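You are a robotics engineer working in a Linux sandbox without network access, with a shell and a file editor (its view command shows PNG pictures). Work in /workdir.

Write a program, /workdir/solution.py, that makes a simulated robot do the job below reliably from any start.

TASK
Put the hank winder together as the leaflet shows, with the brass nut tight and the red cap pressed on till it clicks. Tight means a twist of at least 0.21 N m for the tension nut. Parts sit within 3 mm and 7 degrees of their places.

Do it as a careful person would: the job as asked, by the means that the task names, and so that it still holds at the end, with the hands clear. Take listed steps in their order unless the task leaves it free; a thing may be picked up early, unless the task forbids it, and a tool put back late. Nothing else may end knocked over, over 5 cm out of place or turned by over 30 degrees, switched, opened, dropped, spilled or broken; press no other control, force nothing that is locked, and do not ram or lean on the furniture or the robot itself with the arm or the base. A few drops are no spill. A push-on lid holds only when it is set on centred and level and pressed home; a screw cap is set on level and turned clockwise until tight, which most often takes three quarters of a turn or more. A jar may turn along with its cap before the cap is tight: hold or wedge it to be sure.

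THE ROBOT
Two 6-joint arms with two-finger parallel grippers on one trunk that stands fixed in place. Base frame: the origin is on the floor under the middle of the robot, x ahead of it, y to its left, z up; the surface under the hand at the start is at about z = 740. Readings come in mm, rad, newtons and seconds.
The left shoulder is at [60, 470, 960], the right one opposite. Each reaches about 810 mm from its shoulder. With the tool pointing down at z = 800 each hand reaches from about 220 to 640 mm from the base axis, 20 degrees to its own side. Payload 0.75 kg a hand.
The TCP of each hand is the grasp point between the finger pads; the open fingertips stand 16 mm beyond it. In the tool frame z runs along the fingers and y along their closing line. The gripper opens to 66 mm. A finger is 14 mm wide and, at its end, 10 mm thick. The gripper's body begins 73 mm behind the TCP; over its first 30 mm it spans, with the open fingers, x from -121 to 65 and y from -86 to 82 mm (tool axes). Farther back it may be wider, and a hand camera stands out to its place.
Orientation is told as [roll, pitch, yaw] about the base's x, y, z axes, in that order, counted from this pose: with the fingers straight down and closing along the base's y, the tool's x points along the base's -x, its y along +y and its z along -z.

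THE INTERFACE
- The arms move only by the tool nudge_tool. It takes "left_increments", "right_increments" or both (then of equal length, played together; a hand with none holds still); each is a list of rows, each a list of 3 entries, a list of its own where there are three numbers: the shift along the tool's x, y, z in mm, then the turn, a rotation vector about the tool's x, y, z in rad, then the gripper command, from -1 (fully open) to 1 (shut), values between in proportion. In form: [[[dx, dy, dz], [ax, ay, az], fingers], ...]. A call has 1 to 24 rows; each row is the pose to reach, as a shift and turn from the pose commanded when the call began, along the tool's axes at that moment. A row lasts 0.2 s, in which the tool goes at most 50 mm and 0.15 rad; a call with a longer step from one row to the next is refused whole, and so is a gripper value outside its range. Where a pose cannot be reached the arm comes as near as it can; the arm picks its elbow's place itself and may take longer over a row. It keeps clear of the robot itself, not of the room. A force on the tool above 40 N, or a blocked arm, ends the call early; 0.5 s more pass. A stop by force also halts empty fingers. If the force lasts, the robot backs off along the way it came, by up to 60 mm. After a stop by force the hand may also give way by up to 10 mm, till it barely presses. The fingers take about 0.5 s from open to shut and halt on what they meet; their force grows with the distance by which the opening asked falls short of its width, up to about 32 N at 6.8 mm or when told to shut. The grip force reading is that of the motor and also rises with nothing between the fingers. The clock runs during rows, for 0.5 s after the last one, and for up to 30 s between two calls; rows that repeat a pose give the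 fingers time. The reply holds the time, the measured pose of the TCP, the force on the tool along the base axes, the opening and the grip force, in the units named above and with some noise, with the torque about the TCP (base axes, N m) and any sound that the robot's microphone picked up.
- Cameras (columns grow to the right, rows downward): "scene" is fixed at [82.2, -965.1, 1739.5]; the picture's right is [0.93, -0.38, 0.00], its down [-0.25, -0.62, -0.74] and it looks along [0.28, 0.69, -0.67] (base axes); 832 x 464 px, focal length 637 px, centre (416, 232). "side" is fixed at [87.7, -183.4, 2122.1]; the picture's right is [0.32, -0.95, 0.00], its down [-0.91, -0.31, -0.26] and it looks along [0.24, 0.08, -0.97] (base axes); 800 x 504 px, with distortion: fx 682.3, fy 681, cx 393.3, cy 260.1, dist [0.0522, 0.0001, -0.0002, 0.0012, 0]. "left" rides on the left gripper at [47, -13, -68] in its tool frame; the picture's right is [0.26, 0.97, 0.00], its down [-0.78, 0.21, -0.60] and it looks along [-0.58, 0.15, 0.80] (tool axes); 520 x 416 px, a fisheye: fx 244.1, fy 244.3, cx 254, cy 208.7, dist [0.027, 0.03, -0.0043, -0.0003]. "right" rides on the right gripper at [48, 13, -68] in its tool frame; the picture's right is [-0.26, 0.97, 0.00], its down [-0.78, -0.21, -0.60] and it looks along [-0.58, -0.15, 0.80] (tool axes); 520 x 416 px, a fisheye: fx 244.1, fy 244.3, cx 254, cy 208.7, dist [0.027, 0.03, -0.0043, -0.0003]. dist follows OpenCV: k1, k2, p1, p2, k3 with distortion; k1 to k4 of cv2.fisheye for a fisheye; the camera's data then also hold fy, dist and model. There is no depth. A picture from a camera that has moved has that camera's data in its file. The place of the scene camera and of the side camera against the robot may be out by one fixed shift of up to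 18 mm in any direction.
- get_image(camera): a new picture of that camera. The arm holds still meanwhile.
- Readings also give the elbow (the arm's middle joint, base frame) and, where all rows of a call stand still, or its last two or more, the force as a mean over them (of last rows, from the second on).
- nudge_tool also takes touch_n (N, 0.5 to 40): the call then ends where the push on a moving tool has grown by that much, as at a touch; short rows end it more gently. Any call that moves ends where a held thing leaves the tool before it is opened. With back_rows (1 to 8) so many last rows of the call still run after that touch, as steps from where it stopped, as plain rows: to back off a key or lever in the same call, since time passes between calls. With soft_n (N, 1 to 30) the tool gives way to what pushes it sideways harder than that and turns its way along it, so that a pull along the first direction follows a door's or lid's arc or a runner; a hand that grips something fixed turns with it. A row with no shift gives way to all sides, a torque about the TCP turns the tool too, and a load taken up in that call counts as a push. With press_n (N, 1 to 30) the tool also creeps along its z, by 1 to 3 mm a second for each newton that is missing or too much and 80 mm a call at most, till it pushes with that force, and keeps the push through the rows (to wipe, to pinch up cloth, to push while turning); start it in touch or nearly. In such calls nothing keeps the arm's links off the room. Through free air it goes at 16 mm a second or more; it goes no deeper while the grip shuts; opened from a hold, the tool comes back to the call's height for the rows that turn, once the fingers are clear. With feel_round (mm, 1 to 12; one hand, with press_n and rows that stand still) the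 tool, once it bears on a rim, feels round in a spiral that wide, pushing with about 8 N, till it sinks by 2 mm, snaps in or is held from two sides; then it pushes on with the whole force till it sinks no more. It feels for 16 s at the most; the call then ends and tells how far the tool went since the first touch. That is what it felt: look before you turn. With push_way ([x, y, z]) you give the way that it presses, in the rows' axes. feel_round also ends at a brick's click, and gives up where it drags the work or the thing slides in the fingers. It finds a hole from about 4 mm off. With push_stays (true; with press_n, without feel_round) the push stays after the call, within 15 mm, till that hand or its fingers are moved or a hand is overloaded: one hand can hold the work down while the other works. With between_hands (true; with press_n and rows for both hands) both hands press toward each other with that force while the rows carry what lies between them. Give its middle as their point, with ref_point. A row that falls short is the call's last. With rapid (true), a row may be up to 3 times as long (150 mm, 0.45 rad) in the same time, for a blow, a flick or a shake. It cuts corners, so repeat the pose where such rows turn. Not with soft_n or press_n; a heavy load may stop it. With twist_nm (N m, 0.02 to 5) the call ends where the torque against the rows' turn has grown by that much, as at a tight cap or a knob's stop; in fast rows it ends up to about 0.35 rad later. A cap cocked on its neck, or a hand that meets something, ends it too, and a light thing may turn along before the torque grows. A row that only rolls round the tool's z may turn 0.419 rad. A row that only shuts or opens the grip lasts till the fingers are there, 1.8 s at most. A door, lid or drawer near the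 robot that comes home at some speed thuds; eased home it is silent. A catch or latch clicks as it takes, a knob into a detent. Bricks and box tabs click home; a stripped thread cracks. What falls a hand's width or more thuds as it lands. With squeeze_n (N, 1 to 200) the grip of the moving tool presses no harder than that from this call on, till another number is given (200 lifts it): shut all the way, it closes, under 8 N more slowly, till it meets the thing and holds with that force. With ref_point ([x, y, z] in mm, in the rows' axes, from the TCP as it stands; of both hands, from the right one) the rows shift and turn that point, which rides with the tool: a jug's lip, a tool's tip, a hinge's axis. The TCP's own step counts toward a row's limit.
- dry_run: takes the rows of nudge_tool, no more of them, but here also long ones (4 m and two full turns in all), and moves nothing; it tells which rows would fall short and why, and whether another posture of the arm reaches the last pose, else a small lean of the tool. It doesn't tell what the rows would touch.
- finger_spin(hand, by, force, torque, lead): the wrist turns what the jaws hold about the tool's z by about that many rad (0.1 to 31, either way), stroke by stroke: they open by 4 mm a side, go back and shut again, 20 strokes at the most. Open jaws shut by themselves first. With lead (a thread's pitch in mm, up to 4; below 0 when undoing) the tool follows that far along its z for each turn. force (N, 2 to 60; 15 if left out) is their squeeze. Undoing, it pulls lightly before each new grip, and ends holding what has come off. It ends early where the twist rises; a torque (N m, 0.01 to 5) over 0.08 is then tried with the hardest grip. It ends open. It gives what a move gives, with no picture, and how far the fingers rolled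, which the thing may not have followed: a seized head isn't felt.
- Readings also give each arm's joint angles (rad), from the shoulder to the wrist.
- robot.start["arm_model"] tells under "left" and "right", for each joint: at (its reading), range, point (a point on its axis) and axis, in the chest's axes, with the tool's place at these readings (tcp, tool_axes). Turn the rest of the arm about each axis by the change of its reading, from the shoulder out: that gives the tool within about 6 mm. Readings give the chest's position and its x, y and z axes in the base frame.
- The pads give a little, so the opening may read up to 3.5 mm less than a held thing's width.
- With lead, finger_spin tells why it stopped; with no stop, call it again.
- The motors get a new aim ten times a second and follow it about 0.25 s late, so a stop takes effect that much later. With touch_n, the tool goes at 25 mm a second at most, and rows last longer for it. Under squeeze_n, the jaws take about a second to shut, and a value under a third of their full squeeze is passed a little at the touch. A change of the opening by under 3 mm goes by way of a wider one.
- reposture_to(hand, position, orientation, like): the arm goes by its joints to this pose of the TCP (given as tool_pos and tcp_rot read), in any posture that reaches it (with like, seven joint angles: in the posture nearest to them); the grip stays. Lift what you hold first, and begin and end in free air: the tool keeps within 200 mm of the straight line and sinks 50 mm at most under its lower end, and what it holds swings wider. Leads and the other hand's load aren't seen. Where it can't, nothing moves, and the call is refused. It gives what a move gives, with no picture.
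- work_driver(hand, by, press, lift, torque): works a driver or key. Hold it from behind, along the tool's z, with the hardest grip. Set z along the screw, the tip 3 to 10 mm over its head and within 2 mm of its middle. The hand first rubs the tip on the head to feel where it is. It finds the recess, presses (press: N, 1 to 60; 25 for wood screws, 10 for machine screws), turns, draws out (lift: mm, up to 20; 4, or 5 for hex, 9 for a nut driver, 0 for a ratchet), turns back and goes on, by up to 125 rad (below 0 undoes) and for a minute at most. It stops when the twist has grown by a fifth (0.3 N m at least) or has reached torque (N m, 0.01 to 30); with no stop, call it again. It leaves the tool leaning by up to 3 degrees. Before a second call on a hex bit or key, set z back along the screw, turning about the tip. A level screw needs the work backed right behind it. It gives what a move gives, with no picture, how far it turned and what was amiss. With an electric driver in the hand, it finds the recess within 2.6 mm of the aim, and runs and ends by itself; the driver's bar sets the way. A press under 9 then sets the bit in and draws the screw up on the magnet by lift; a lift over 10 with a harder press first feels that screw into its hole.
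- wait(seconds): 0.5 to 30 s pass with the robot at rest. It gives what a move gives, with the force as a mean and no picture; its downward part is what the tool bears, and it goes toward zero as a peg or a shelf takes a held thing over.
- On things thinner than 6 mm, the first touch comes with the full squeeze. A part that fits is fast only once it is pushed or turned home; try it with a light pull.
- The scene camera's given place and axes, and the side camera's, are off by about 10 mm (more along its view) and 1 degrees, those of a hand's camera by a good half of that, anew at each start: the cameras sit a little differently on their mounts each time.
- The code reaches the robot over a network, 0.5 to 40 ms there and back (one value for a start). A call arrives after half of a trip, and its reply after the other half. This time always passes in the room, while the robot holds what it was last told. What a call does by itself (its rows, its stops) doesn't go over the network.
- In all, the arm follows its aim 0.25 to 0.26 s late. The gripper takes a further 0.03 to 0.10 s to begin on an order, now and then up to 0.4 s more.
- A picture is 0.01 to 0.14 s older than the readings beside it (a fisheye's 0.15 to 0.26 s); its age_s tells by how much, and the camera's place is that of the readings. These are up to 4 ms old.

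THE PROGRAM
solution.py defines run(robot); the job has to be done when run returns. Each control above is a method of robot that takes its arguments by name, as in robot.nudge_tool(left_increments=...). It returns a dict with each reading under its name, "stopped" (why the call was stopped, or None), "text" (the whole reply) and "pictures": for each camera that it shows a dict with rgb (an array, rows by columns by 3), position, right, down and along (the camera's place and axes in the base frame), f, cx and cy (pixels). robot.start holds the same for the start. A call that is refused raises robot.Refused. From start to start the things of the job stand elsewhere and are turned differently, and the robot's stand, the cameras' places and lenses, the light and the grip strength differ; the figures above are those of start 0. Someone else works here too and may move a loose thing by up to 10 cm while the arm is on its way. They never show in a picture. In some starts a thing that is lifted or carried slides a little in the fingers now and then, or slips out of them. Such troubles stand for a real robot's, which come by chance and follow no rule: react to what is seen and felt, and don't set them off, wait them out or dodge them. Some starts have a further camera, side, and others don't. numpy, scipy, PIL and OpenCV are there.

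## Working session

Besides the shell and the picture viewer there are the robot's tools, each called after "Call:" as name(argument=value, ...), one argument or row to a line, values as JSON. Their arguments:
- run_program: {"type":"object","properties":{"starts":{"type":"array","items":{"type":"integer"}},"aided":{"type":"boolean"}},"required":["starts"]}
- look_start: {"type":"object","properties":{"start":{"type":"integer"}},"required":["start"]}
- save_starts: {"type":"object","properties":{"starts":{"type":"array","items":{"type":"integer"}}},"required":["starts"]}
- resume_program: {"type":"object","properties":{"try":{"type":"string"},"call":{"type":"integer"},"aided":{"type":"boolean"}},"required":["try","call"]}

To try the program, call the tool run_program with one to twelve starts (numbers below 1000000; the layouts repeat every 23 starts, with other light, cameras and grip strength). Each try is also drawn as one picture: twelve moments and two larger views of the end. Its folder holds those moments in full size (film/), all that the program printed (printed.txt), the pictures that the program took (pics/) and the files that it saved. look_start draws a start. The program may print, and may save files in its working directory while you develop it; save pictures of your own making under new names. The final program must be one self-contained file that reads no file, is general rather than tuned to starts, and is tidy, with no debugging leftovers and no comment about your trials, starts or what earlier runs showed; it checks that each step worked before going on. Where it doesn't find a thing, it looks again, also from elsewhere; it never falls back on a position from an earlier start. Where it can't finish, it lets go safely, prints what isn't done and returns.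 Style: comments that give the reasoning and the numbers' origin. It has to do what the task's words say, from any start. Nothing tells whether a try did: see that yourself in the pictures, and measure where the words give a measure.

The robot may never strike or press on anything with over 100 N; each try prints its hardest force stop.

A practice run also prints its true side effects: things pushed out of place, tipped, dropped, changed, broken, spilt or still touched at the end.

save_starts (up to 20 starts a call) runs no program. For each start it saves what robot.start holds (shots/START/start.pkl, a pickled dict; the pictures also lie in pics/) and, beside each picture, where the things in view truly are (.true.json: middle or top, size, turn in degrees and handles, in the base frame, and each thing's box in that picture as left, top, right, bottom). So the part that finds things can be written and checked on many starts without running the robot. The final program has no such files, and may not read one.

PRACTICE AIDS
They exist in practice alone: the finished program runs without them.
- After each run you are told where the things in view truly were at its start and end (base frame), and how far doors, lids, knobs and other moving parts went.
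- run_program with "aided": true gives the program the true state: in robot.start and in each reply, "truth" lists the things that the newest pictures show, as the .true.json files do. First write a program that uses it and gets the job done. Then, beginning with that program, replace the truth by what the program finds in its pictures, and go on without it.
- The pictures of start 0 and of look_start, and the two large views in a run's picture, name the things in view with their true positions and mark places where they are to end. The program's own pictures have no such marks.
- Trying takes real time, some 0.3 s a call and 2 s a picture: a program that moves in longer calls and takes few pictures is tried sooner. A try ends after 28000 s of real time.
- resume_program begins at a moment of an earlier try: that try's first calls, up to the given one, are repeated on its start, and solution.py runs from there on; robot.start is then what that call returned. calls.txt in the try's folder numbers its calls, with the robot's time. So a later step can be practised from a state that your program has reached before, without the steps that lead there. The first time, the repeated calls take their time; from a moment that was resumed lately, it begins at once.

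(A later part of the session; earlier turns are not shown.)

```bash
cd /workdir; ls; wc -l src/*.py; cat src/a_geometry.py src/b_camera.py
```

```text
__pycache__
build.py
calv.py
colstat.py
crop.py
dbg.py
dev.py
exp1.py
exp2.py
exp_common.py
ident1.py
ident2.py
ident3.py
kin.py
lib.py
mont.py
off.py
pics
runs
shots
solution.py
src
start0
t.py
t2.py
tab.py
v
vis.py
  173 src/a_geometry.py
  286 src/b_camera.py
  251 src/c_parts.py
   98 src/d_hand.py
  225 src/e_room.py
  198 src/f_plan.py
  103 src/g_worker.py
   18 src/h_task.py
 1352 total
"""Assemble the hank winder.

The hand cameras first calibrate both arms on the edges of the parts board and of the winder's base. Then each
part is found, picked up, measured in the fingers, threaded on and checked, in the leaflet's order. A part that is
out of the right arm's reach, or lies on its side, is first set down upright on a free spot.

Lengths are in mm, angles in rad, poses are 4 x 4 matrices. Sizes of things and colours are measured in calibrated
hand camera pictures; the robot's figures are from its description.
"""
from functools import lru_cache, partial

import cv2
import numpy as np
from scipy.spatial.transform import Rotation

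cv2.setNumThreads(1)

X, Y, Z = np.eye(3)
DEG = np.pi / 180
CROSS = np.array([np.pad(np.cross(np.eye(3), axis), (0, 1)).ravel() for axis in (X, Y, Z)])  # v @ CROSS: v x (.)
TABLE = 740.0


class Trouble(Exception):
    """A step did not work; the caller looks again and tries anew."""


# ------------------------------------------------------------------------------------------------ poses

def norm(v):
    return np.sqrt(dot(v, v))


def unit(v):
    return v / (norm(v)[..., None] + 1e-12)


def dot(a, b):
    return np.einsum("...i,...i", a, b)


def angle(a, b):
    return np.arccos(np.clip(dot(unit(a), unit(b)), -1, 1))


def pose(turn=(0, 0, 0), shift=(0, 0, 0)):
    """Pose(s) from rotation vector(s) and position(s)."""
    turn = np.asarray(turn, float)
    K = (turn @ CROSS).reshape(turn.shape[:-1] + (4, 4))
    amount = np.sqrt(dot(turn, turn) + 1e-18)[..., None, None]
    return at(shift) @ (np.eye(4) + np.sin(amount) / amount * K + (1 - np.cos(amount)) / amount ** 2 * K @ K)


def about(axis, amount):
    return pose(np.multiply.outer(amount, axis))


def at(position):
    T = np.zeros(np.shape(position)[:-1] + (4, 4)) + np.eye(4)
    T[..., :3, 3] = position
    return T


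def frame(x, z, origin):
    """Pose(s) with the given z axis and the x axis as near to x as that allows."""
    z = unit(np.asarray(z, float))
    x = unit(x - z * dot(x, z)[..., None])
    x, z, origin = np.broadcast_arrays(x, z, origin)
    T = at(origin)
    T[..., :3, :3] = np.stack([x, np.cross(z, x), z], -1)
    return T


def inv(T):
    return np.linalg.inv(T)


def turn_of(T):
    return Rotation.from_matrix(T[..., :3, :3].reshape(-1, 3, 3)).as_rotvec().reshape(T.shape[:-2] + (3,))


def place_of(T):
    return T[..., :3, 3]


def axis_of(T):
    return T[..., :3, 2]


def rotate(T, vectors):
    return vectors @ np.swapaxes(T[..., :3, :3], -1, -2)


def apply(T, points):
    """Points (n, 3) carried by one pose or by many; one point (3,) by one pose."""
    return rotate(T, points) + (place_of(T) if T.ndim == 2 else place_of(T)[..., None, :])


def grid(*ranges):
    """All combinations of the given values, one to a row."""
    return np.stack(np.meshgrid(*ranges, indexing="ij"), -1).reshape(-1, len(ranges)).astype(float)


def block(low, high, gap):
    """Points all over a box."""
    points = grid(*(np.linspace(a, b, int(np.ceil((b - a) / gap)) + 1) for a, b in zip(low, high)))
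    return points[((points == low) | (points == high)).any(1)]


# ------------------------------------------------------------------------------------------------ kinematics
# Link lengths and ranges as robot.start["arm_model"] lists them: waist, shoulder, elbow and a spherical wrist.

SHOULDER = {"left": np.array([60.0, 470.0, 960.0]), "right": np.array([60.0, -470.0, 960.0])}
JOINT_AXES = (Z, Y, Y, Z, Y, Z)
UPPER_ARM, FOREARM, WRIST_TO_TCP = np.array([59.55, 0, 300.0]), 300.0, 199.8
LINKS = (0 * Z, UPPER_ARM, FOREARM * Z, 0 * Z, 0 * Z, WRIST_TO_TCP * Z)
# The ranges less a margin; the elbow and the wrist's pitch also keep away from their stretched (singular) poses.
JOINT_MIN = np.array([-2.9, -1.7, 0.50, -2.9, 0.20, -2.9])
JOINT_MAX = np.array([2.9, 1.15, 2.90, 2.9, 2.10, 2.9])
POINTING_DOWN = about(Y, np.pi)


def chain(side, q):
    """The frames of the six joints and, last, of the tool."""
    frames = [at(SHOULDER[side])]
    for j, (axis, link) in enumerate(zip(JOINT_AXES, LINKS)):
        frames.append(frames[-1] @ about(axis, q[..., j]) @ at(link))
    return frames


def forward(side, q):
    return chain(side, q)[-1]


def inverse(side, T):
    """Joint angles for tool pose(s), elbow up. Beyond reach the elbow comes out straight, which is off its range."""
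    wrist = place_of(T) - WRIST_TO_TCP * axis_of(T) - SHOULDER[side]
    upper, lean = norm(UPPER_ARM), np.arctan2(UPPER_ARM[0], UPPER_ARM[2])
    bend = np.arccos(np.clip((dot(wrist, wrist) - upper ** 2 - FOREARM ** 2) / (2 * upper * FOREARM), -1, 1))
    waist = np.arctan2(wrist[..., 1], wrist[..., 0])
    shoulder = (np.arctan2(norm(wrist[..., :2]), wrist[..., 2]) - lean
                - np.arctan2(FOREARM * np.sin(bend), upper + FOREARM * np.cos(bend)))
    M = about(Y, -shoulder - bend - lean) @ about(Z, -waist) @ T
    return np.stack([waist, shoulder, bend + lean, np.arctan2(M[..., 1, 2], M[..., 0, 2]),
                     np.arccos(np.clip(M[..., 2, 2], -1, 1)), np.arctan2(M[..., 2, 1], -M[..., 2, 0])], -1)


def room_to_limits(q):
    """How far the joint nearest to its limit is from it; below 0 the pose is not to be used."""
    return np.minimum(q - JOINT_MIN, JOINT_MAX - q).min(-1)


def read_pose(reading, side):
    turn = Rotation.from_euler("xyz", reading[side + "_tcp_rot"]).as_rotvec()
    return pose(turn, reading[side + "_tool_pos"]) @ POINTING_DOWN


# ------------------------------------------------------------------------------------------------ the gripper
# Measured from the other hand's pictures, in tool axes. A finger is a thin wedge that widens toward the rail.

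OPEN = 66.0
BITE = np.array([3.5, 0, 11.5])  # between the fingers, 4 mm behind their tips; this point is put on a part's axis
#                          z, x from, x to, y from, y to (y counts outward from half the opening)
FINGER_SECTIONS = np.array([[-73, -24, 24, 8, 30], [-55, -29, 29, 6.5, 27], [-45, -26, 28, 6, 26],
                            [-25, -17, 21, 4, 20], [15.5, -1.5, 9, 0, 2]])


def finger(side, width, step=8.0):
    """Rings of eight points round one finger, from the rail to the tip."""
    z = np.linspace(-73, 15.5, int(88.5 / step) + 1)
    x0, x1, y0, y1 = (np.interp(z, FINGER_SECTIONS[:, 0], column)[:, None] for column in FINGER_SECTIONS[:, 1:].T)
    u, v = np.array([[0, 0.5, 1, 1, 1, 0.5, 0, 0], [0, 0, 0, 0.5, 1, 1, 1, 0.5]])
    return np.stack([x0 + u * (x1 - x0), side * (width / 2 + y0 + v * (y1 - y0)), z[:, None] + 0 * u], -1)
# ------------------------------------------------------------------------------------------------ pictures
# A colour is (ln R/G, ln G/B, ln brightness), all against the table's, so neither the light nor a camera's cast
# or exposure changes it.

TABLE_COLOUR, WOOD, GREEN = np.array([[0, 0, 0], [0.22, 0.30, 0.0], [-0.20, 0.13, -0.42]])


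def colour_of(rgb):
    logs = np.log(np.maximum(rgb, 0.02))
    return np.stack([logs[..., 0] - logs[..., 1], logs[..., 1] - logs[..., 2],
                     np.log(np.maximum(rgb.mean(-1), 0.02))], -1)


def rgb_of(colour):
    rgb = np.exp([colour[0], 0, -colour[1]])
    return rgb / rgb.mean()


def sample(image, uv):
    """The image at pixel positions of any shape, interpolated."""
    count = uv.size // 2
    rows = np.resize(uv.astype(np.float32), (count // 1024 + 1, 1024, 2))  # cv2.remap takes no very long rows
    values = cv2.remap(image, rows, None, cv2.INTER_LINEAR, borderMode=cv2.BORDER_REPLICATE)
    return values.reshape((-1,) + image.shape[2:])[:count].reshape(uv.shape[:-1] + image.shape[2:])


class View:
    """One hand camera picture, with the joint angles and the opening it was taken at."""

    LENS_RIM = 268  # px from the centre; the fisheye's picture is black beyond

    def __init__(self, hand, picture):
        self.hand, self.q, self.width, self.raw = hand, hand.q, hand.width, picture["rgb"]
        self.focal = np.array([picture["f"], picture["fy"]])
        self.centre = np.array([picture["cx"], picture["cy"]])
        self.dist = np.r_[picture["dist"][::-1], 1]
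        camera = frame(np.asarray(picture["right"]), picture["along"], picture["position"])
        self.read_mount = inv(forward(hand.side, self.q)) @ camera
        self.white = np.full(3, 110.0)
        self.edges = {}
        self.locate()

    def locate(self, state=None):
        """Set the camera's pose on the tool and in the room from the calibration."""
        error = (self.hand.calibration.state if state is None else state)[self.hand.slots]
        self.mount = pose(error[12:], place_of(self.read_mount) + error[9:12]) @ at(-place_of(self.read_mount))
        self.mount = self.mount @ self.read_mount
        self.links = at(error[6:9]) @ np.array(np.broadcast_arrays(*chain(self.hand.side, self.q + error[:6])))
        self.tool = self.links[-1]
        self.camera = self.tool @ self.mount
        self.eye = place_of(self.camera)
        self.mask = None

    def project(self, points):
        local = (points - self.eye) @ self.camera[:3, :3]
        radius = np.hypot(local[..., 0], local[..., 1]) + 1e-9
        theta = np.arctan2(radius, local[..., 2])
        return local[..., :2] * (theta * np.polyval(self.dist, theta ** 2) / radius)[..., None] * self.focal + self.centre

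    def rays(self, uv):
        xy = (uv - self.centre) / self.focal
        radius = theta = norm(xy) + 1e-9
        for _ in range(5):
            theta = radius / np.polyval(self.dist, theta ** 2)
        local = np.concatenate([xy * (np.sin(theta) / radius)[..., None], np.cos(theta)[..., None]], -1)
        return rotate(self.camera, local)

    def inside(self, uv):
        size = np.array(self.raw.shape[1::-1])
        return np.all((uv > 3) & (uv < size - 4), -1) & (norm(uv - self.centre) < self.LENS_RIM)

    def clear(self, uv):
        """Which pixels are in the picture and not behind the fingers."""
        if self.mask is None:
            self.mask = np.zeros(self.raw.shape[:2], np.uint8)
            for side in (1, -1):
                rings = self.project(apply(self.tool, finger(side, self.width).reshape(-1, 3))).reshape(-1, 8, 2)
                for pair in zip(rings, rings[1:]):
                    cv2.fillConvexPoly(self.mask, cv2.convexHull(np.vstack(pair).round().astype(np.int32)), 255)
            self.mask[-40:] = 255  # the gripper's rail
            self.mask = cv2.dilate(self.mask, np.ones((7, 7), np.uint8))
        return self.inside(uv) & (sample(self.mask, uv) == 0)

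    def rgb(self, uv):
        return (sample(self.raw, uv) + np.float32(1)) / self.white.astype(np.float32)

    def colour(self, uv):
        return colour_of(self.rgb(uv))

    def normals(self, points, tangents):
        """Pixel positions of edge points and the edges' normals there, to the right of the tangents."""
        uv = self.project(points)
        along = unit(self.project(points + 0.5 * tangents) - uv)
        return uv, np.stack([-along[..., 1], along[..., 0]], -1)

    def gradients(self, points, uv, normals):
        """Pixels that each point moves along its normal for each mm that it moves along x, y and z."""
        return np.stack([dot(self.project(points + 0.1 * axis) - uv, normals) / 0.1 for axis in (X, Y, Z)], -1)

    def profiles(self, uv, normals, offsets, breadth=1):
        """RGB across edges, averaged over a few pixels along them against the grain."""
        across = uv[..., None, :] + normals[..., None, :] * offsets[:, None]
        along = np.stack([-normals[..., 1], normals[..., 0]], -1)[..., None, :]
        return sum(self.rgb(across + k * along) for k in range(-breadth, breadth + 1)) / (2 * breadth + 1)

    def balance(self):
        """Take the table as white. A camera's cast is constant, its exposure is not."""
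        uv = grid(np.arange(4, self.raw.shape[1], 4), np.arange(4, self.raw.shape[0], 4))
        rays = self.rays(uv)
        spot = self.eye + rays * ((TABLE - self.eye[2]) / np.minimum(rays[:, 2:], -1e-3))
        # Only the middle of the table, in front of both arms, is sure to be neither floor nor wall.
        uv = uv[self.clear(uv) & (abs(spot[:, 0] - 465) < 175) & (abs(spot[:, 1] + 130) < 350)]
        rgb = sum(sample(self.raw, uv + step) + 1.0 for step in grid((-1, 1), (-1, 1))) / 4
        rgb = rgb[rgb.mean(-1) > 30]
        casts = self.hand.casts
        guess = np.median(casts, 0) if casts else rgb_of((-0.08, 0))  # the table is a slightly cold grey
        grey = (abs(colour_of(rgb / guess)[:, :2]).max(-1) < (0.1 if casts else 0.17)) & (rgb.mean(-1) < 190)
        if grey.sum() > 500:
            casts.append(np.median(rgb[grey] / rgb[grey].mean(-1, keepdims=True), 0))
        cast = np.median(casts, 0) if casts else guess
        colours = colour_of(rgb / cast)
        levels = np.concatenate([colours[norm(colours[:, :2] - c[:2]) < 0.09, 2] - c[2]
                                 for c in (TABLE_COLOUR, WOOD, GREEN)])
        self.white = cast * (np.exp(np.median(levels)) if len(levels) > 50 else 110)


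# ------------------------------------------------------------------------------------------------ calibration
# The readings are a few mm and degrees off. Per arm, 15 numbers explain that to about 0.2 mm: six joint offsets,
# a shift of the arm's foot and the camera's pose on its mount. They are fitted together with the places (x, y, yaw)
# of the board and the base to the outlines of these two plates in all pictures.

class Plate:
    """A flat box whose outline is its bottom edge on the side near the camera and its top edge on the far side."""

    def __init__(self, slot, size, bottom, top, colour):
        self.slots, self.half, self.bottom, self.top, self.colour = slice(slot, slot + 3), np.array(size) / 2, bottom, top, colour

    def pose(self, state):
        x, y, yaw = state[self.slots]
        return pose(yaw * Z, (x, y, 0))

    def outline(self, eye):
        """Points and tangents in the plate's frame, and which of them are bottom edges."""
        rows = []
        for axis, sign in ((0, 1), (0, -1), (1, 1), (1, -1)):
            out = sign * (X, Y)[axis]
            tangent, near = np.cross(Z, out), dot(eye, out) > self.half[axis]
            middle = out * self.half[axis] + Z * (self.bottom if near else self.top)
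            reach = self.half[1 - axis] - 5
            rows += [np.r_[middle + s * tangent, tangent, near] for s in np.arange(-reach, reach + 1, 6)]
        rows = np.array(rows)
        return rows[:, :3], rows[:, 3:6], rows[:, 6] > 0

    def find_edges(self, view, state, reach):
        """Where this plate's colour gives way to the table's, within reach (px) of where it is expected."""
        T = self.pose(state)
        points, tangents, near = self.outline(apply(inv(T), view.eye))
        uv, normals = view.normals(apply(T, points), rotate(T, tangents))
        seen = view.clear(uv)
        if seen.sum() < 5:
            return None
        points, near, uv, normals = points[seen], near[seen], uv[seen], normals[seen]
        offsets = np.arange(-reach - 5, reach + 5.1, 0.5)
        rgb = view.profiles(uv, normals, offsets, 2).astype(np.float32)
        colours, level = colour_of(rgb), rgb.mean(-1)
        spread = 0.3 * np.sum(self.colour[:2] ** 2)
        plate = cv2.blur(np.exp(-norm(colours[..., :2] - self.colour[:2]) ** 2 / spread) * (level > 0.25), (5, 1))
        table = cv2.blur(np.exp(-norm(colours[..., :2]) ** 2 / spread) * (level > 0.45) * (level < 1.5), (5, 1))
        match, offsets = plate[:, :-14] * table[:, 14:], offsets[7:-7]
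        # The share of the plate's colour in each pixel; the contact shadow along a bottom edge is divided out.
        weights = rgb_of(self.colour) - 1
        share = rgb @ weights / (weights @ weights) / np.where(near[:, None], level, level[:, [level.shape[1] // 2]])
        slope = -cv2.GaussianBlur(np.gradient(share, 0.5, axis=1), (0, 0), 1.5, sigmaY=1e-3)[:, 7:-7]
        best = (match * np.clip(slope, 0, 0.3) * np.exp(-0.5 * (offsets / reach) ** 2)).argmax(1)
        best, fraction = peak(slope, best)
        rows = np.arange(len(uv))
        good = (match[rows, best] > 0.3) & (slope[rows, best] > 0.08)
        found = uv + normals * (offsets[best] + 0.5 * fraction)[:, None]
        return (points[good], found[good], normals[good]) if good.sum() >= 5 else None


def peak(values, index):
    """Climb each row of values from index to the next maximum; give its index and the sub-sample fraction."""
    def value(k):
        return np.take_along_axis(values, (index + k)[..., None], -1)[..., 0]

    for _ in range(2):
        index = np.clip(index, 2, values.shape[-1] - 3)
        index = index + (value(1) > value(0)) - (value(-1) > value(0))
    curvature = np.minimum(value(-1) - 2 * value(0) + value(1), -1e-6)
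    return index, np.clip(0.5 * (value(-1) - value(1)) / curvature, -1, 1)


BOARD = Plate(30, (280, 340), 743.0, 749.0, WOOD)
BASE = Plate(33, (99.3, 309.3), 745.0, 753.3, GREEN)


class Calibration:
    ARM_SPREAD = np.r_[np.array([0.6, 0.6, 0.6, 2.5, 1.5, 2.5]) * DEG, 4, 4, 2, [6] * 3, [0.5 * DEG] * 3]
    PLATE_SPREAD = np.array([60, 60, 0.15])
    # What the model leaves unexplained in any one picture; it caps the weight of that picture.
    VIEW_NOISE = np.diag(np.r_[[0.25] * 3, [0.05 * DEG] * 3] ** 2)

    def __init__(self):
        self.state = np.zeros(36)
        self.prior = self.state.copy(), np.diag(np.r_[self.ARM_SPREAD, self.ARM_SPREAD, self.PLATE_SPREAD,
                                                      self.PLATE_SPREAD] ** -2.0)
        self.information = self.prior[1]
        self.views = []

    def find_plates(self, view):
        """First guess at both plates: the best fitting green and wooden rectangles in a top view of the table."""
        step, best = 4, {}
        xs, ys = np.arange(150, 850, step), np.arange(-800, 700, step)
        for plate in (BASE, BOARD):
            best[plate] = (0.45, None)
            for yaw in np.arange(-15, 16, 5) * DEG:
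                spots = apply(about(Z, yaw), grid(xs, ys, [plate.top])).reshape(len(xs), len(ys), 3)
                uv = view.project(spots)
                colours = view.colour(uv)
                match = (norm(colours[..., :2] - plate.colour[:2]) < 0.13) & (colours[..., 2] > -0.9)
                match = (match & view.inside(uv)).astype(np.float32)
                inner, outer = (tuple(int(n) for n in (2 * plate.half[::-1] + rim) / step) for rim in (0, 40))
                within, around = (cv2.boxFilter(match, -1, size, normalize=False) for size in (inner, outer))
                score = (2 * within - around) / np.prod(inner)
                if plate is BOARD:  # this kit's board lies beside the base, to its left; another kit lies to its right
                    score[abs(spots[..., 1] - best[BASE][1][1] - 360) > 150] = 0
                if score.max() > best[plate][0]:
                    best[plate] = (score.max(), np.r_[spots.reshape(-1, 3)[score.argmax(), :2], yaw])
            if best[plate][1] is None:
                return False
        for plate, (_, place) in best.items():
            self.state[plate.slots] = self.prior[0][plate.slots] = place
        return True

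    def terms(self, view, plate, state):
        """A picture's edge residuals, their slopes by the camera's pose, and that pose's slopes by the state."""
        points, found, normals = view.edges[plate]
        T = plate.pose(state)
        points = apply(T, points)
        uv = view.project(points)
        slopes = view.gradients(points, uv, normals)
        by_camera = -np.hstack([slopes, np.cross(points - view.eye, slopes)])
        axes = np.array([link[:3, :3] @ axis for link, axis in zip(view.links, JOINT_AXES)])
        by_arm = np.zeros((6, 15))
        by_arm[:, :6] = np.hstack([np.cross(axes, view.eye - place_of(view.links[:6])), axes]).T
        by_arm[:3, 6:9] = np.eye(3)
        by_arm[:3, 9:12] = by_arm[3:, 12:] = view.tool[:3, :3]
        by_state = np.zeros((6, len(state)))
        by_state[:, view.hand.slots] = by_arm
        by_state[:, plate.slots] = -np.array([[*X, 0, 0, 0], [*Y, 0, 0, 0], [*np.cross(Z, view.eye - place_of(T)), *Z]]).T
        return dot(uv - found, normals), by_camera, by_state

    def adjust(self, views, state, prior, scale, rounds):
        """Gauss-Newton steps; residuals beyond scale (px) count less and less."""
        for _ in range(rounds):
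            information, slope = prior[1].copy(), prior[1] @ (state - prior[0])
            for view in views:
                view.locate(state)
                for plate in view.edges:
                    residuals, by_camera, by_state = self.terms(view, plate, state)
                    weighted = by_camera.T * 0.3 / (scale ** 2 * (1 + (residuals / scale) ** 2) ** (1 if scale > 4 else 2))
                    cap = by_state.T @ inv(np.eye(6) + weighted @ by_camera @ self.VIEW_NOISE)
                    information += cap @ weighted @ by_camera @ by_state
                    slope += cap @ weighted @ residuals
            state = state - np.linalg.solve(information, slope)
        for view in views:
            view.locate(state)
        return state, information

    def add(self, view, rough):
        """Lock a picture onto the plates, searching ever more narrowly, and refit. False if it does not lock."""
        state = self.state
        searches = ((45, 12), (30, 6), (16, 3), (8, 1.5), (4, 0.7), (3, 0.6))
        for reach, scale in searches if rough else searches[-2:]:
            view.edges = {plate: edges for plate in (BOARD, BASE) for edges in [plate.find_edges(view, state, reach)] if edges}
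            state, information = self.adjust([view], state, (self.state, self.information), scale, 3)
        residuals = np.concatenate([self.terms(view, plate, state)[0] for plate in view.edges] + [[]])
        if len(residuals) < 25 or np.median(abs(residuals)) > 0.6:
            view.locate()
            return False
        self.state, self.information = state, information
        if rough:
            self.views.append(view)
            self.state, self.information = self.adjust(self.views, state, self.prior, 0.7, 2)
        return True
```

```bash
cd /workdir; cat src/c_parts.py src/d_hand.py
```

```text
# ------------------------------------------------------------------------------------------------ the parts
# A part's own frame has its origin under its middle and z upward, as it stands in the finished winder.

SMOOTH, CREASE, HOLE = range(3)
BORE = 4.9  # radius of the holes

# Ranges of ln R/G, ln G/B and ln brightness.
CORK = ((0.31, 0.55), (0.30, 0.60), (-0.9, 0.3))
YARN = ((-1.6, -0.45), (-0.05, 0.35), (-1.8, 0.3))
BLACK = ((-0.1, 0.2), (-0.2, 0.1), (-2.0, -0.5))
PALE = ((0.0, 0.14), (-0.07, 0.08), (-0.15, 1.2))
BRASS = ((0.12, 0.55), (0.65, 2.0), (-1.2, 0.7))
BLUE = ((-0.9, -0.25), (-1.1, -0.4), (-1.2, 0.5))
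BROWN = ((0.36, 0.70), (0.15, 0.50), (-1.3, 0.1))
RED = ((0.7, 2.0), (-0.15, 0.3), (-1.3, 0.4))


def likeness(colours, ranges):
    """1 within the colour ranges, fading to 0 outside them."""
    low, high = np.array(ranges, np.float32).T
    beyond = (colours - np.clip(colours, low, high)) / np.float32([0.05, 0.07, 0.15])
    return np.exp(-0.5 * dot(beyond, beyond))


class Shape:
    """What a part looks like: points along its edges, points on its faces, and its paint."""

    def __init__(self, name, height, paints, reversible, mirror=False):
        self.name, self.height, self.paints, self.reversible, self.mirror = name, height, paints, reversible, mirror
        self.middle = Z * height / 2
        self.edges = np.zeros((0, 16))  # point, tangent, the normals of the two faces that meet, way out, kind
        self.faces = np.zeros((0, 6))  # point, normal
        self.solid = None  # points all over it, closely set
        self.discs = []  # (z, radius) of cross sections that can hide the part's own edges
        self.round = False

    def add_edge(self, points, tangents, first, second, kind, out=None):
        columns = np.broadcast_arrays(points, tangents, first, second, first + second if out is None else out)
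        self.edges = np.vstack([self.edges, np.c_[np.hstack(columns), np.full(len(columns[0]), kind)]])

    def add_face(self, points, normals):
        self.faces = np.vstack([self.faces, np.hstack(np.broadcast_arrays(points, normals))])

    def add_hole(self, centre, normal):
        radial = spokes(14)
        self.add_edge(centre + BORE * radial, np.cross(Z, radial), normal, normal, HOLE, -radial)
        return self

    def turned(self, *profile):
        """A solid of revolution, from (radius, z) corners that run from the bottom's middle to the top's."""
        self.round, self.profile = True, np.array(profile, float)
        self.radius = self.profile[:, 0].max()
        steps = np.diff(self.profile, axis=0)
        normals = unit(steps[:, ::-1] * (1, -1))
        for i, (start, step, (outward, upward)) in enumerate(zip(self.profile, steps, normals)):
            if i and np.linalg.det(steps[i - 1:i + 1]) > 0:
                radial = spokes(int(1.6 * start[0]) + 10)
                self.add_edge(start[0] * radial + start[1] * Z, np.cross(Z, radial),
                              normals[i - 1, 0] * radial + normals[i - 1, 1] * Z, outward * radial + upward * Z, CREASE)
                self.discs.append(start[::-1])
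            for r, z in start + np.outer(spaced(norm(step)), step):
                radial = spokes(int(r) + 3)
                self.add_face(r * radial + z * Z, outward * radial + upward * Z)
                if abs(step[1]) > 3:  # as on a prism of 32 faces, whose edges show only in its outline
                    radial, before, after = (spokes(32, phase) for phase in (0, -0.5, 0.5))
                    self.add_edge(r * radial + z * Z, unit(step[0] * radial + step[1] * Z),
                                  outward * before + upward * Z, outward * after + upward * Z, SMOOTH)
        self.solid = np.vstack([r * spokes(int(4 * r) + 4) + z * Z for start, step in zip(self.profile, steps)
                                for r, z in start + np.outer(np.linspace(0, 1, int(norm(step) / 1.5) + 2), step)])
        for (r, z), normal in ((profile[0], -Z), (profile[-1], Z)):
            if r > 0:
                self.add_hole(z * Z, normal)
        return self

    def boxed(self, *size):
        self.half = np.array(size) / 2
        self.radius = norm(self.half[:2])
        centre, axes = Z * self.half[2], np.eye(3)
        self.solid = block(-self.half, self.half, 1.5) + centre
        for k in range(3):
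            along, u, v = np.roll(axes, -k, 0)
            spread = [(2 * spaced(2 * dot(self.half, axis), gap) - 1) for axis, gap in ((along, 4.5), (u, 5), (v, 5))]
            for a, b in grid((1, -1), (1, -1)):
                self.add_edge(centre + self.half * (np.outer(spread[0], along) + a * u + b * v), along, a * u, b * v, CREASE)
            for a in (1, -1):
                self.add_face(centre + self.half * (grid(*spread[1:]) @ [u, v] + a * along), a * along)
        return self

    def likeness(self, colours):
        return np.max([likeness(colours, ranges) for ranges in self.paints], 0)

    def shows_paint(self, sight, normals):
        """Polished steel is pale only where it mirrors the ceiling; elsewhere it takes on any colour around it."""
        return 2 * dot(sight, normals) * normals[..., 2] - sight[..., 2] > (0.2 if self.mirror else -2)

    def unhidden(self, points, eyes):
        """Which of the part's points no cross section of its own hides from the eyes; all in its frame."""
        shown = np.ones(points.shape[:-1], bool)
        sight = eyes - points
        for z, radius in self.discs:
            share = (z - points[..., 2]) / (sight[..., 2] + 1e-9)
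            shown &= (share < 1e-3) | (norm((points + share[..., None] * sight)[..., :2]) > radius)
        return shown


def spokes(count, phase=0.0):
    return about(Z, (np.arange(count) + phase) * 2 * np.pi / count)[:, :3, 0]


def spaced(length, gap=4.0):
    count = max(1, round(length / gap))
    return (np.arange(count) + 0.5) / count


WASHER = Shape("cork washer", 12, [CORK], True).turned((BORE, 0), (21, 0), (21, 12), (BORE, 12))
SPOOL = Shape("spool", 40, [YARN, BLACK], True).turned((BORE, 0), (28, 0), (28, 40), (BORE, 40))
CONE = Shape("cone", 16, [PALE], False).turned((BORE, 0), (18, 0), (18, 8), (10, 16), (BORE, 16))
NUT = Shape("nut", 19, [BRASS], False).turned((BORE, 0), (8, 0), (8, 6), (16, 6), (16, 19), (BORE, 19))
GUIDE = Shape("line guide", 52, [BRASS], False).boxed(18, 12, 52)
BUSH = Shape("bush", 28, [PALE], True, mirror=True).turned((BORE, 0), (13, 0), (13, 28), (BORE, 28))
ARM = Shape("winding arm", 16, [BLUE], True).boxed(160, 28, 16)
CAP = Shape("red cap", 19, [RED], False).turned((BORE, 0), (11, 0), (11, 15), (8, 19), (0, 19))
PEG = Shape("peg", 67, [BROWN], False).turned((0, 0), (4.6, 0), (4.6, 14), (8, 14), (8, 55), (10.5, 61), (6.5, 67), (0, 67))
PIN_LENGTH = 14.0
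PEG_HOLE = 65.0  # from the arm's middle hole
for hole_x in (-PEG_HOLE, 0, PEG_HOLE):
    ARM.add_hole(hole_x * X, -Z).add_hole(hole_x * X + ARM.height * Z, Z)


# ------------------------------------------------------------------------------------------------ fitting a part

class Trace:
    """The edges that a shape would show in one picture, for each of many poses, and what the picture has there."""

    STEP = 0.75  # px between the samples across an edge

    def __init__(self, shape, poses, view, reach):
        """reach: how far to search to either side of an edge, in mm."""
        edges = shape.edges
        eyes = apply(inv(poses), view.eye[None])[:, 0]
        first, second = (eyes @ edges[:, k:k + 3].T > dot(edges[:, :3], edges[:, k:k + 3]) for k in (6, 9))
        outline = first != second
        owner, index = np.nonzero(outline | first & (edges[:, 15] != SMOOTH))
        shown = shape.unhidden(edges[index, :3], eyes[owner])
        owner, index = owner[shown], index[shown]
        point, tangent, face_a, face_b, out = np.moveaxis(rotate(poses[owner], edges[index, :15].reshape(-1, 5, 3)), 1, 0)
        point = point + place_of(poses)[owner]
        sight = unit(view.eye - point)
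        normal = np.cross(sight, tangent)
        length = norm(normal)  # an edge seen end-on counts for little
        normal = unit(normal) * np.sign(dot(normal, out))[:, None]
        uv = view.project(point)
        across = view.project(point + normal) - uv
        scale = norm(across) + 1e-6
        count = int(np.clip(reach * np.median(scale) / self.STEP, 1, 16)) + 4 if len(uv) else 5
        step = self.STEP * max(1.0, reach * np.median(scale) / self.STEP / 16) if len(uv) else 1
        across *= (step / scale)[:, None]
        seen = view.clear(uv)
        colours = view.colour(uv[:, None] + across[:, None] * np.arange(-count, count + 1)[:, None])

        # An edge is a step in colour with the part's paint behind it; a hole's rim is a step into the dark.
        change = (colours[:, 2:] - colours[:, :-2])[:, 2:-2] * np.float32([1.5, 1.2, 1])
        strength = norm(change)
        hole, outline = (edges[index, 15] == HOLE)[:, None], outline[owner, index][:, None]
        strength = np.where(hole, strength * (change[..., 2] < 0), strength)
        paint = shape.likeness(colours)
        painted = shape.shows_paint(sight, np.where(first[owner, index][:, None], face_a, face_b))[:, None]
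        if shape.mirror:
            painted |= ~outline & shape.shows_paint(sight, face_b)[:, None]
        behind = np.where(outline | hole, paint[:, :-6], np.maximum(paint[:, :-6], paint[:, 6:]))
        support = strength / (strength + 0.08) * np.where(painted, behind, 0.7)
        support *= np.where(outline & painted, 1 - 0.4 * paint[:, 6:], 1)
        offsets = np.arange(3 - count, count - 2)
        best = (support * np.exp(-0.5 * (offsets / (count - 3.0)) ** 2)).argmax(1)
        rows = np.arange(len(uv))
        self.support = support[rows, best]
        best, fraction = peak(np.pad(strength, ((0, 0), (2, 2)), "edge"), best + 2)
        self.miss = (best - 2 + fraction + offsets[0]) * step / scale  # mm along the normal
        self.owner, self.scale, self.weight = owner, scale, length * seen
        self.firm = (outline | hole)[:, 0] & painted[:, 0]  # edges that are sure to show; a crease may not
        middles = apply(poses, shape.middle[None])[:, 0]
        self.slopes = np.hstack([normal, np.cross(point - middles[owner], normal)])


def paint_score(shape, poses, view):
    """For each pose, how many of the visible face points have the part's colour, less those that do not."""
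    faces = shape.faces[::max(1, len(shape.faces) // 150)]
    points, normals = apply(poses, faces[:, :3]), rotate(poses, faces[:, 3:])
    sight = unit(view.eye - points)
    uv = view.project(points)
    weight = np.maximum(dot(sight, normals), 0) * view.clear(uv) * shape.shows_paint(sight, normals)
    return (weight * (shape.likeness(view.colour(uv)) - 0.7)).sum(1) * len(shape.faces) / len(faces)


class Fit:
    """The best of many guessed poses, each moved until the shape's edges lie on those in the pictures.

    give: how far the guesses may be off, as (shift along x, y, z, turn about x, y, z) in the given axes.
    """

    def __init__(self, shape, views, guesses, reaches=(7, 5, 3, 2, 1.2), give=(20, 20, 20, 0.6, 0.6, 0.6), axes=np.eye(4)):
        axes = np.kron(np.eye(2), axes[:3, :3])
        stiffness = axes @ np.diag(np.array(give) ** -2.0) @ axes.T
        poses, moved = guesses, np.zeros((len(guesses), 6))
        for reach in (*reaches, None):
            traces = [Trace(shape, poses, view, reach or 1.0) for view in views]
            owner, miss, support, weight, firm, slopes, scale = (
                np.concatenate([getattr(trace, name) for trace in traces])
                for name in ("owner", "miss", "support", "weight", "firm", "slopes", "scale"))
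            belongs = (owner == np.arange(len(poses))[:, None]).astype(np.float32)
            tolerance = np.hypot(0.3 * (reach or 1.0), 0.6 / scale)
            step, left = np.zeros((len(poses), 6)), miss
            for _ in range(3 if reach else 0):
                weighted = slopes * (weight * support ** 2 * np.where(firm, 1, 0.4) / (tolerance ** 2 + left ** 2))[:, None]
                normal = (belongs @ (weighted[:, :, None] * slopes[:, None]).reshape(-1, 36)).reshape(-1, 6, 6)
                pull = belongs @ (weighted * miss[:, None]) - moved @ stiffness
                step = np.linalg.solve(normal + stiffness + np.diag([0.01] * 3 + [10] * 3), pull[..., None])[..., 0]
                left = miss - dot(slopes, step[owner])
            middles = apply(poses, shape.middle[None])[:, 0]
            poses, moved = at(middles + step[:, :3]) @ pose(step[:, 3:]) @ at(-middles) @ poses, moved + step
            hit = support * np.exp(-0.25 * (left / tolerance) ** 2)
            scores = belongs @ (weight * np.where(firm, hit - 0.25, 0.6 * (hit - 0.15)))
            scores += 0.4 * sum(paint_score(shape, poses, view) for view in views)
            if reach:
                keep = np.argsort(-scores)[:max(3, len(poses) // 2)]
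                poses, moved = poses[keep], moved[keep]
        best = scores.argmax()
        self.pose, self.score = poses[best], scores[best]
        mine = weight * firm * (owner == best)
        self.edges = mine.sum()  # how much of it was in view
        self.quality = (mine * hit).sum() / (self.edges + 1)  # about 0.6 for a true fit, under 0.25 for a false one
        self.good = self.quality > 0.28 and self.score > 0


def directions(count):
    """Unit vectors spread evenly over the sphere, from straight up to straight down."""
    z = np.linspace(1, -1, count)
    return about(Z, 2.4 * np.arange(count))[:, :3, 0] * np.sqrt(1 - z ** 2)[:, None] + np.outer(z, Z)


def resting_poses(shape, spot):
    """Guesses at how a part may lie with its middle over spot, which is on the surface under it."""
    if shape.round:
        axes = directions(70)[:40 if shape.reversible else None]
        poses = frame(np.array([0.6, 0.8, 0.01]), axes, 0 * Z)
    else:
        sides = [about(X, 0), about(X, 90 * DEG)]
        sides += [about(Y, 15 * DEG), about(Y, -15 * DEG)] if shape is ARM else [about(Y, 90 * DEG), about(X, -90 * DEG)]
        poses = np.concatenate([about(Z, np.arange(0, 180, 12) * DEG) @ side for side in sides])
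    poses = poses @ at(-shape.middle)
    return at(spot - np.outer(apply(poses, shape.edges[:, :3])[..., 2].min(1), Z)) @ poses
# ------------------------------------------------------------------------------------------------ the hands

def friction_band(q):
    """Middle and half width of the range of (command - angle) in which each joint sticks.

    Measured by driving the joints to and fro. The shoulder's grows with the arm's weight, so with its reach.
    """
    lever = 306 * np.sin(q[1] + 0.196) + FOREARM * np.sin(q[1] + q[2])
    middle = np.array([0, 0.5 - 0.0022 * lever, -0.35, 0, -0.15, 0])
    half = np.array([0.13, 0.52 + 0.0008 * lever, 0.42, 0.1, 0.1, 0.08])
    return middle * DEG, half * DEG


class Hand:
    def __init__(self, robot, side, calibration):
        self.robot, self.side, self.calibration = robot, side, calibration
        self.slots = slice(0, 15) if side == "left" else slice(15, 30)
        self.casts = []
        self.note(robot.start)
        self.lead = friction_band(self.q)[0]  # how far each joint's command is believed to be ahead of its angle
        self.opening = self.width

    def note(self, reading):
        self.reading = reading
        self.q = inverse(self.side, read_pose(reading, self.side))
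        self.width = reading[self.side + "_width"]

    def tool_at(self, q):
        error = self.calibration.state[self.slots]
        return at(error[6:9]) @ forward(self.side, q + error[:6])

    def joints_for(self, T):
        error = self.calibration.state[self.slots]
        return inverse(self.side, at(-error[6:9]) @ T) - error[:6]

    @property
    def tool(self):
        return self.tool_at(self.q)

    def play(self, path, **options):
        """Take the joints through the rows of path. Each command leads by the friction in the way its joint goes."""
        for first in range(0, len(path), 24):
            start = inv(forward(self.side, self.q + self.lead))
            angles, command, rows, ways = self.q, self.q + self.lead, [], 0
            for q in path[first:first + 24]:
                middle, half = friction_band(q)
                moves = abs(q - angles) > 0.05 * DEG
                ways = np.where(moves, np.sign(q - angles), ways)
                command = np.where(moves, q + middle + ways * half, command)
                angles = np.where(moves, q, angles)
                step = start @ forward(self.side, command)
                rows.append([place_of(step).tolist(), turn_of(step).tolist(), 1 - 2 * self.opening / OPEN])
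            before = self.q
            self.note(self.robot.nudge_tool(**{self.side + "_increments": rows}, **options))
            # A joint that has moved trails at the band's edge; one that has not is somewhere within the band.
            lead = np.clip(command - self.q, middle - half, middle + half)
            self.lead = np.where((abs(self.q - before) > 0.3 * DEG) & (ways != 0), middle + ways * half, lead)
            if self.reading["stopped"]:
                self.lead = middle
                return False
        return True

    def line(self, goal, pace=26.0, start=None):
        """Joint rows that take the wrist straight to a tool pose, gently at both ends; pace is in mm a row."""
        q = np.array([self.q if start is None else self.joints_for(start), self.joints_for(goal)])
        ends = self.tool_at(q)
        wrists = place_of(ends) - WRIST_TO_TCP * axis_of(ends)
        length = max(norm(wrists[1] - wrists[0]) + WRIST_TO_TCP * angle(*axis_of(ends)), 280 * abs(q[1] - q[0])[3:].sum())
        count = int(length / pace) + 3
        speeds = np.minimum(np.minimum(np.arange(count) + 1, count - np.arange(count)), 3)
        shares = (np.cumsum(speeds) / speeds.sum())[:, None]
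        poses = self.tool_at(q[0] + shares * (q[1] - q[0]))
        poses[:, :3, 3] = wrists[0] + shares * (wrists[1] - wrists[0]) + WRIST_TO_TCP * axis_of(poses)
        return self.joints_for(poses)

    def go(self, goal, pace=26.0, **options):
        path = self.line(goal, pace)
        return self.play([*path, path[-1]], **options)

    def miss(self, goal, point):
        """How far a point that rides with the tool is from where it would be with the tool at goal."""
        return apply(self.tool, point) - apply(goal, point)

    def settle(self, goal, point=BITE, tolerance=0.8, tries=5):
        """Correct until point is within tolerance sideways and twice that in height."""
        for _ in range(tries):
            if norm(self.miss(goal, point) * (1, 1, 0.5)) < tolerance:
                break
            self.play([self.joints_for(goal)] * 2)

    def grip(self, opening, rows=3, **options):
        self.opening = opening
        return self.play([self.q] * rows, **options)

    def look(self):
        view = View(self, self.robot.get_image(camera=self.side)["pictures"][self.side])
        view.balance()
        return view
```

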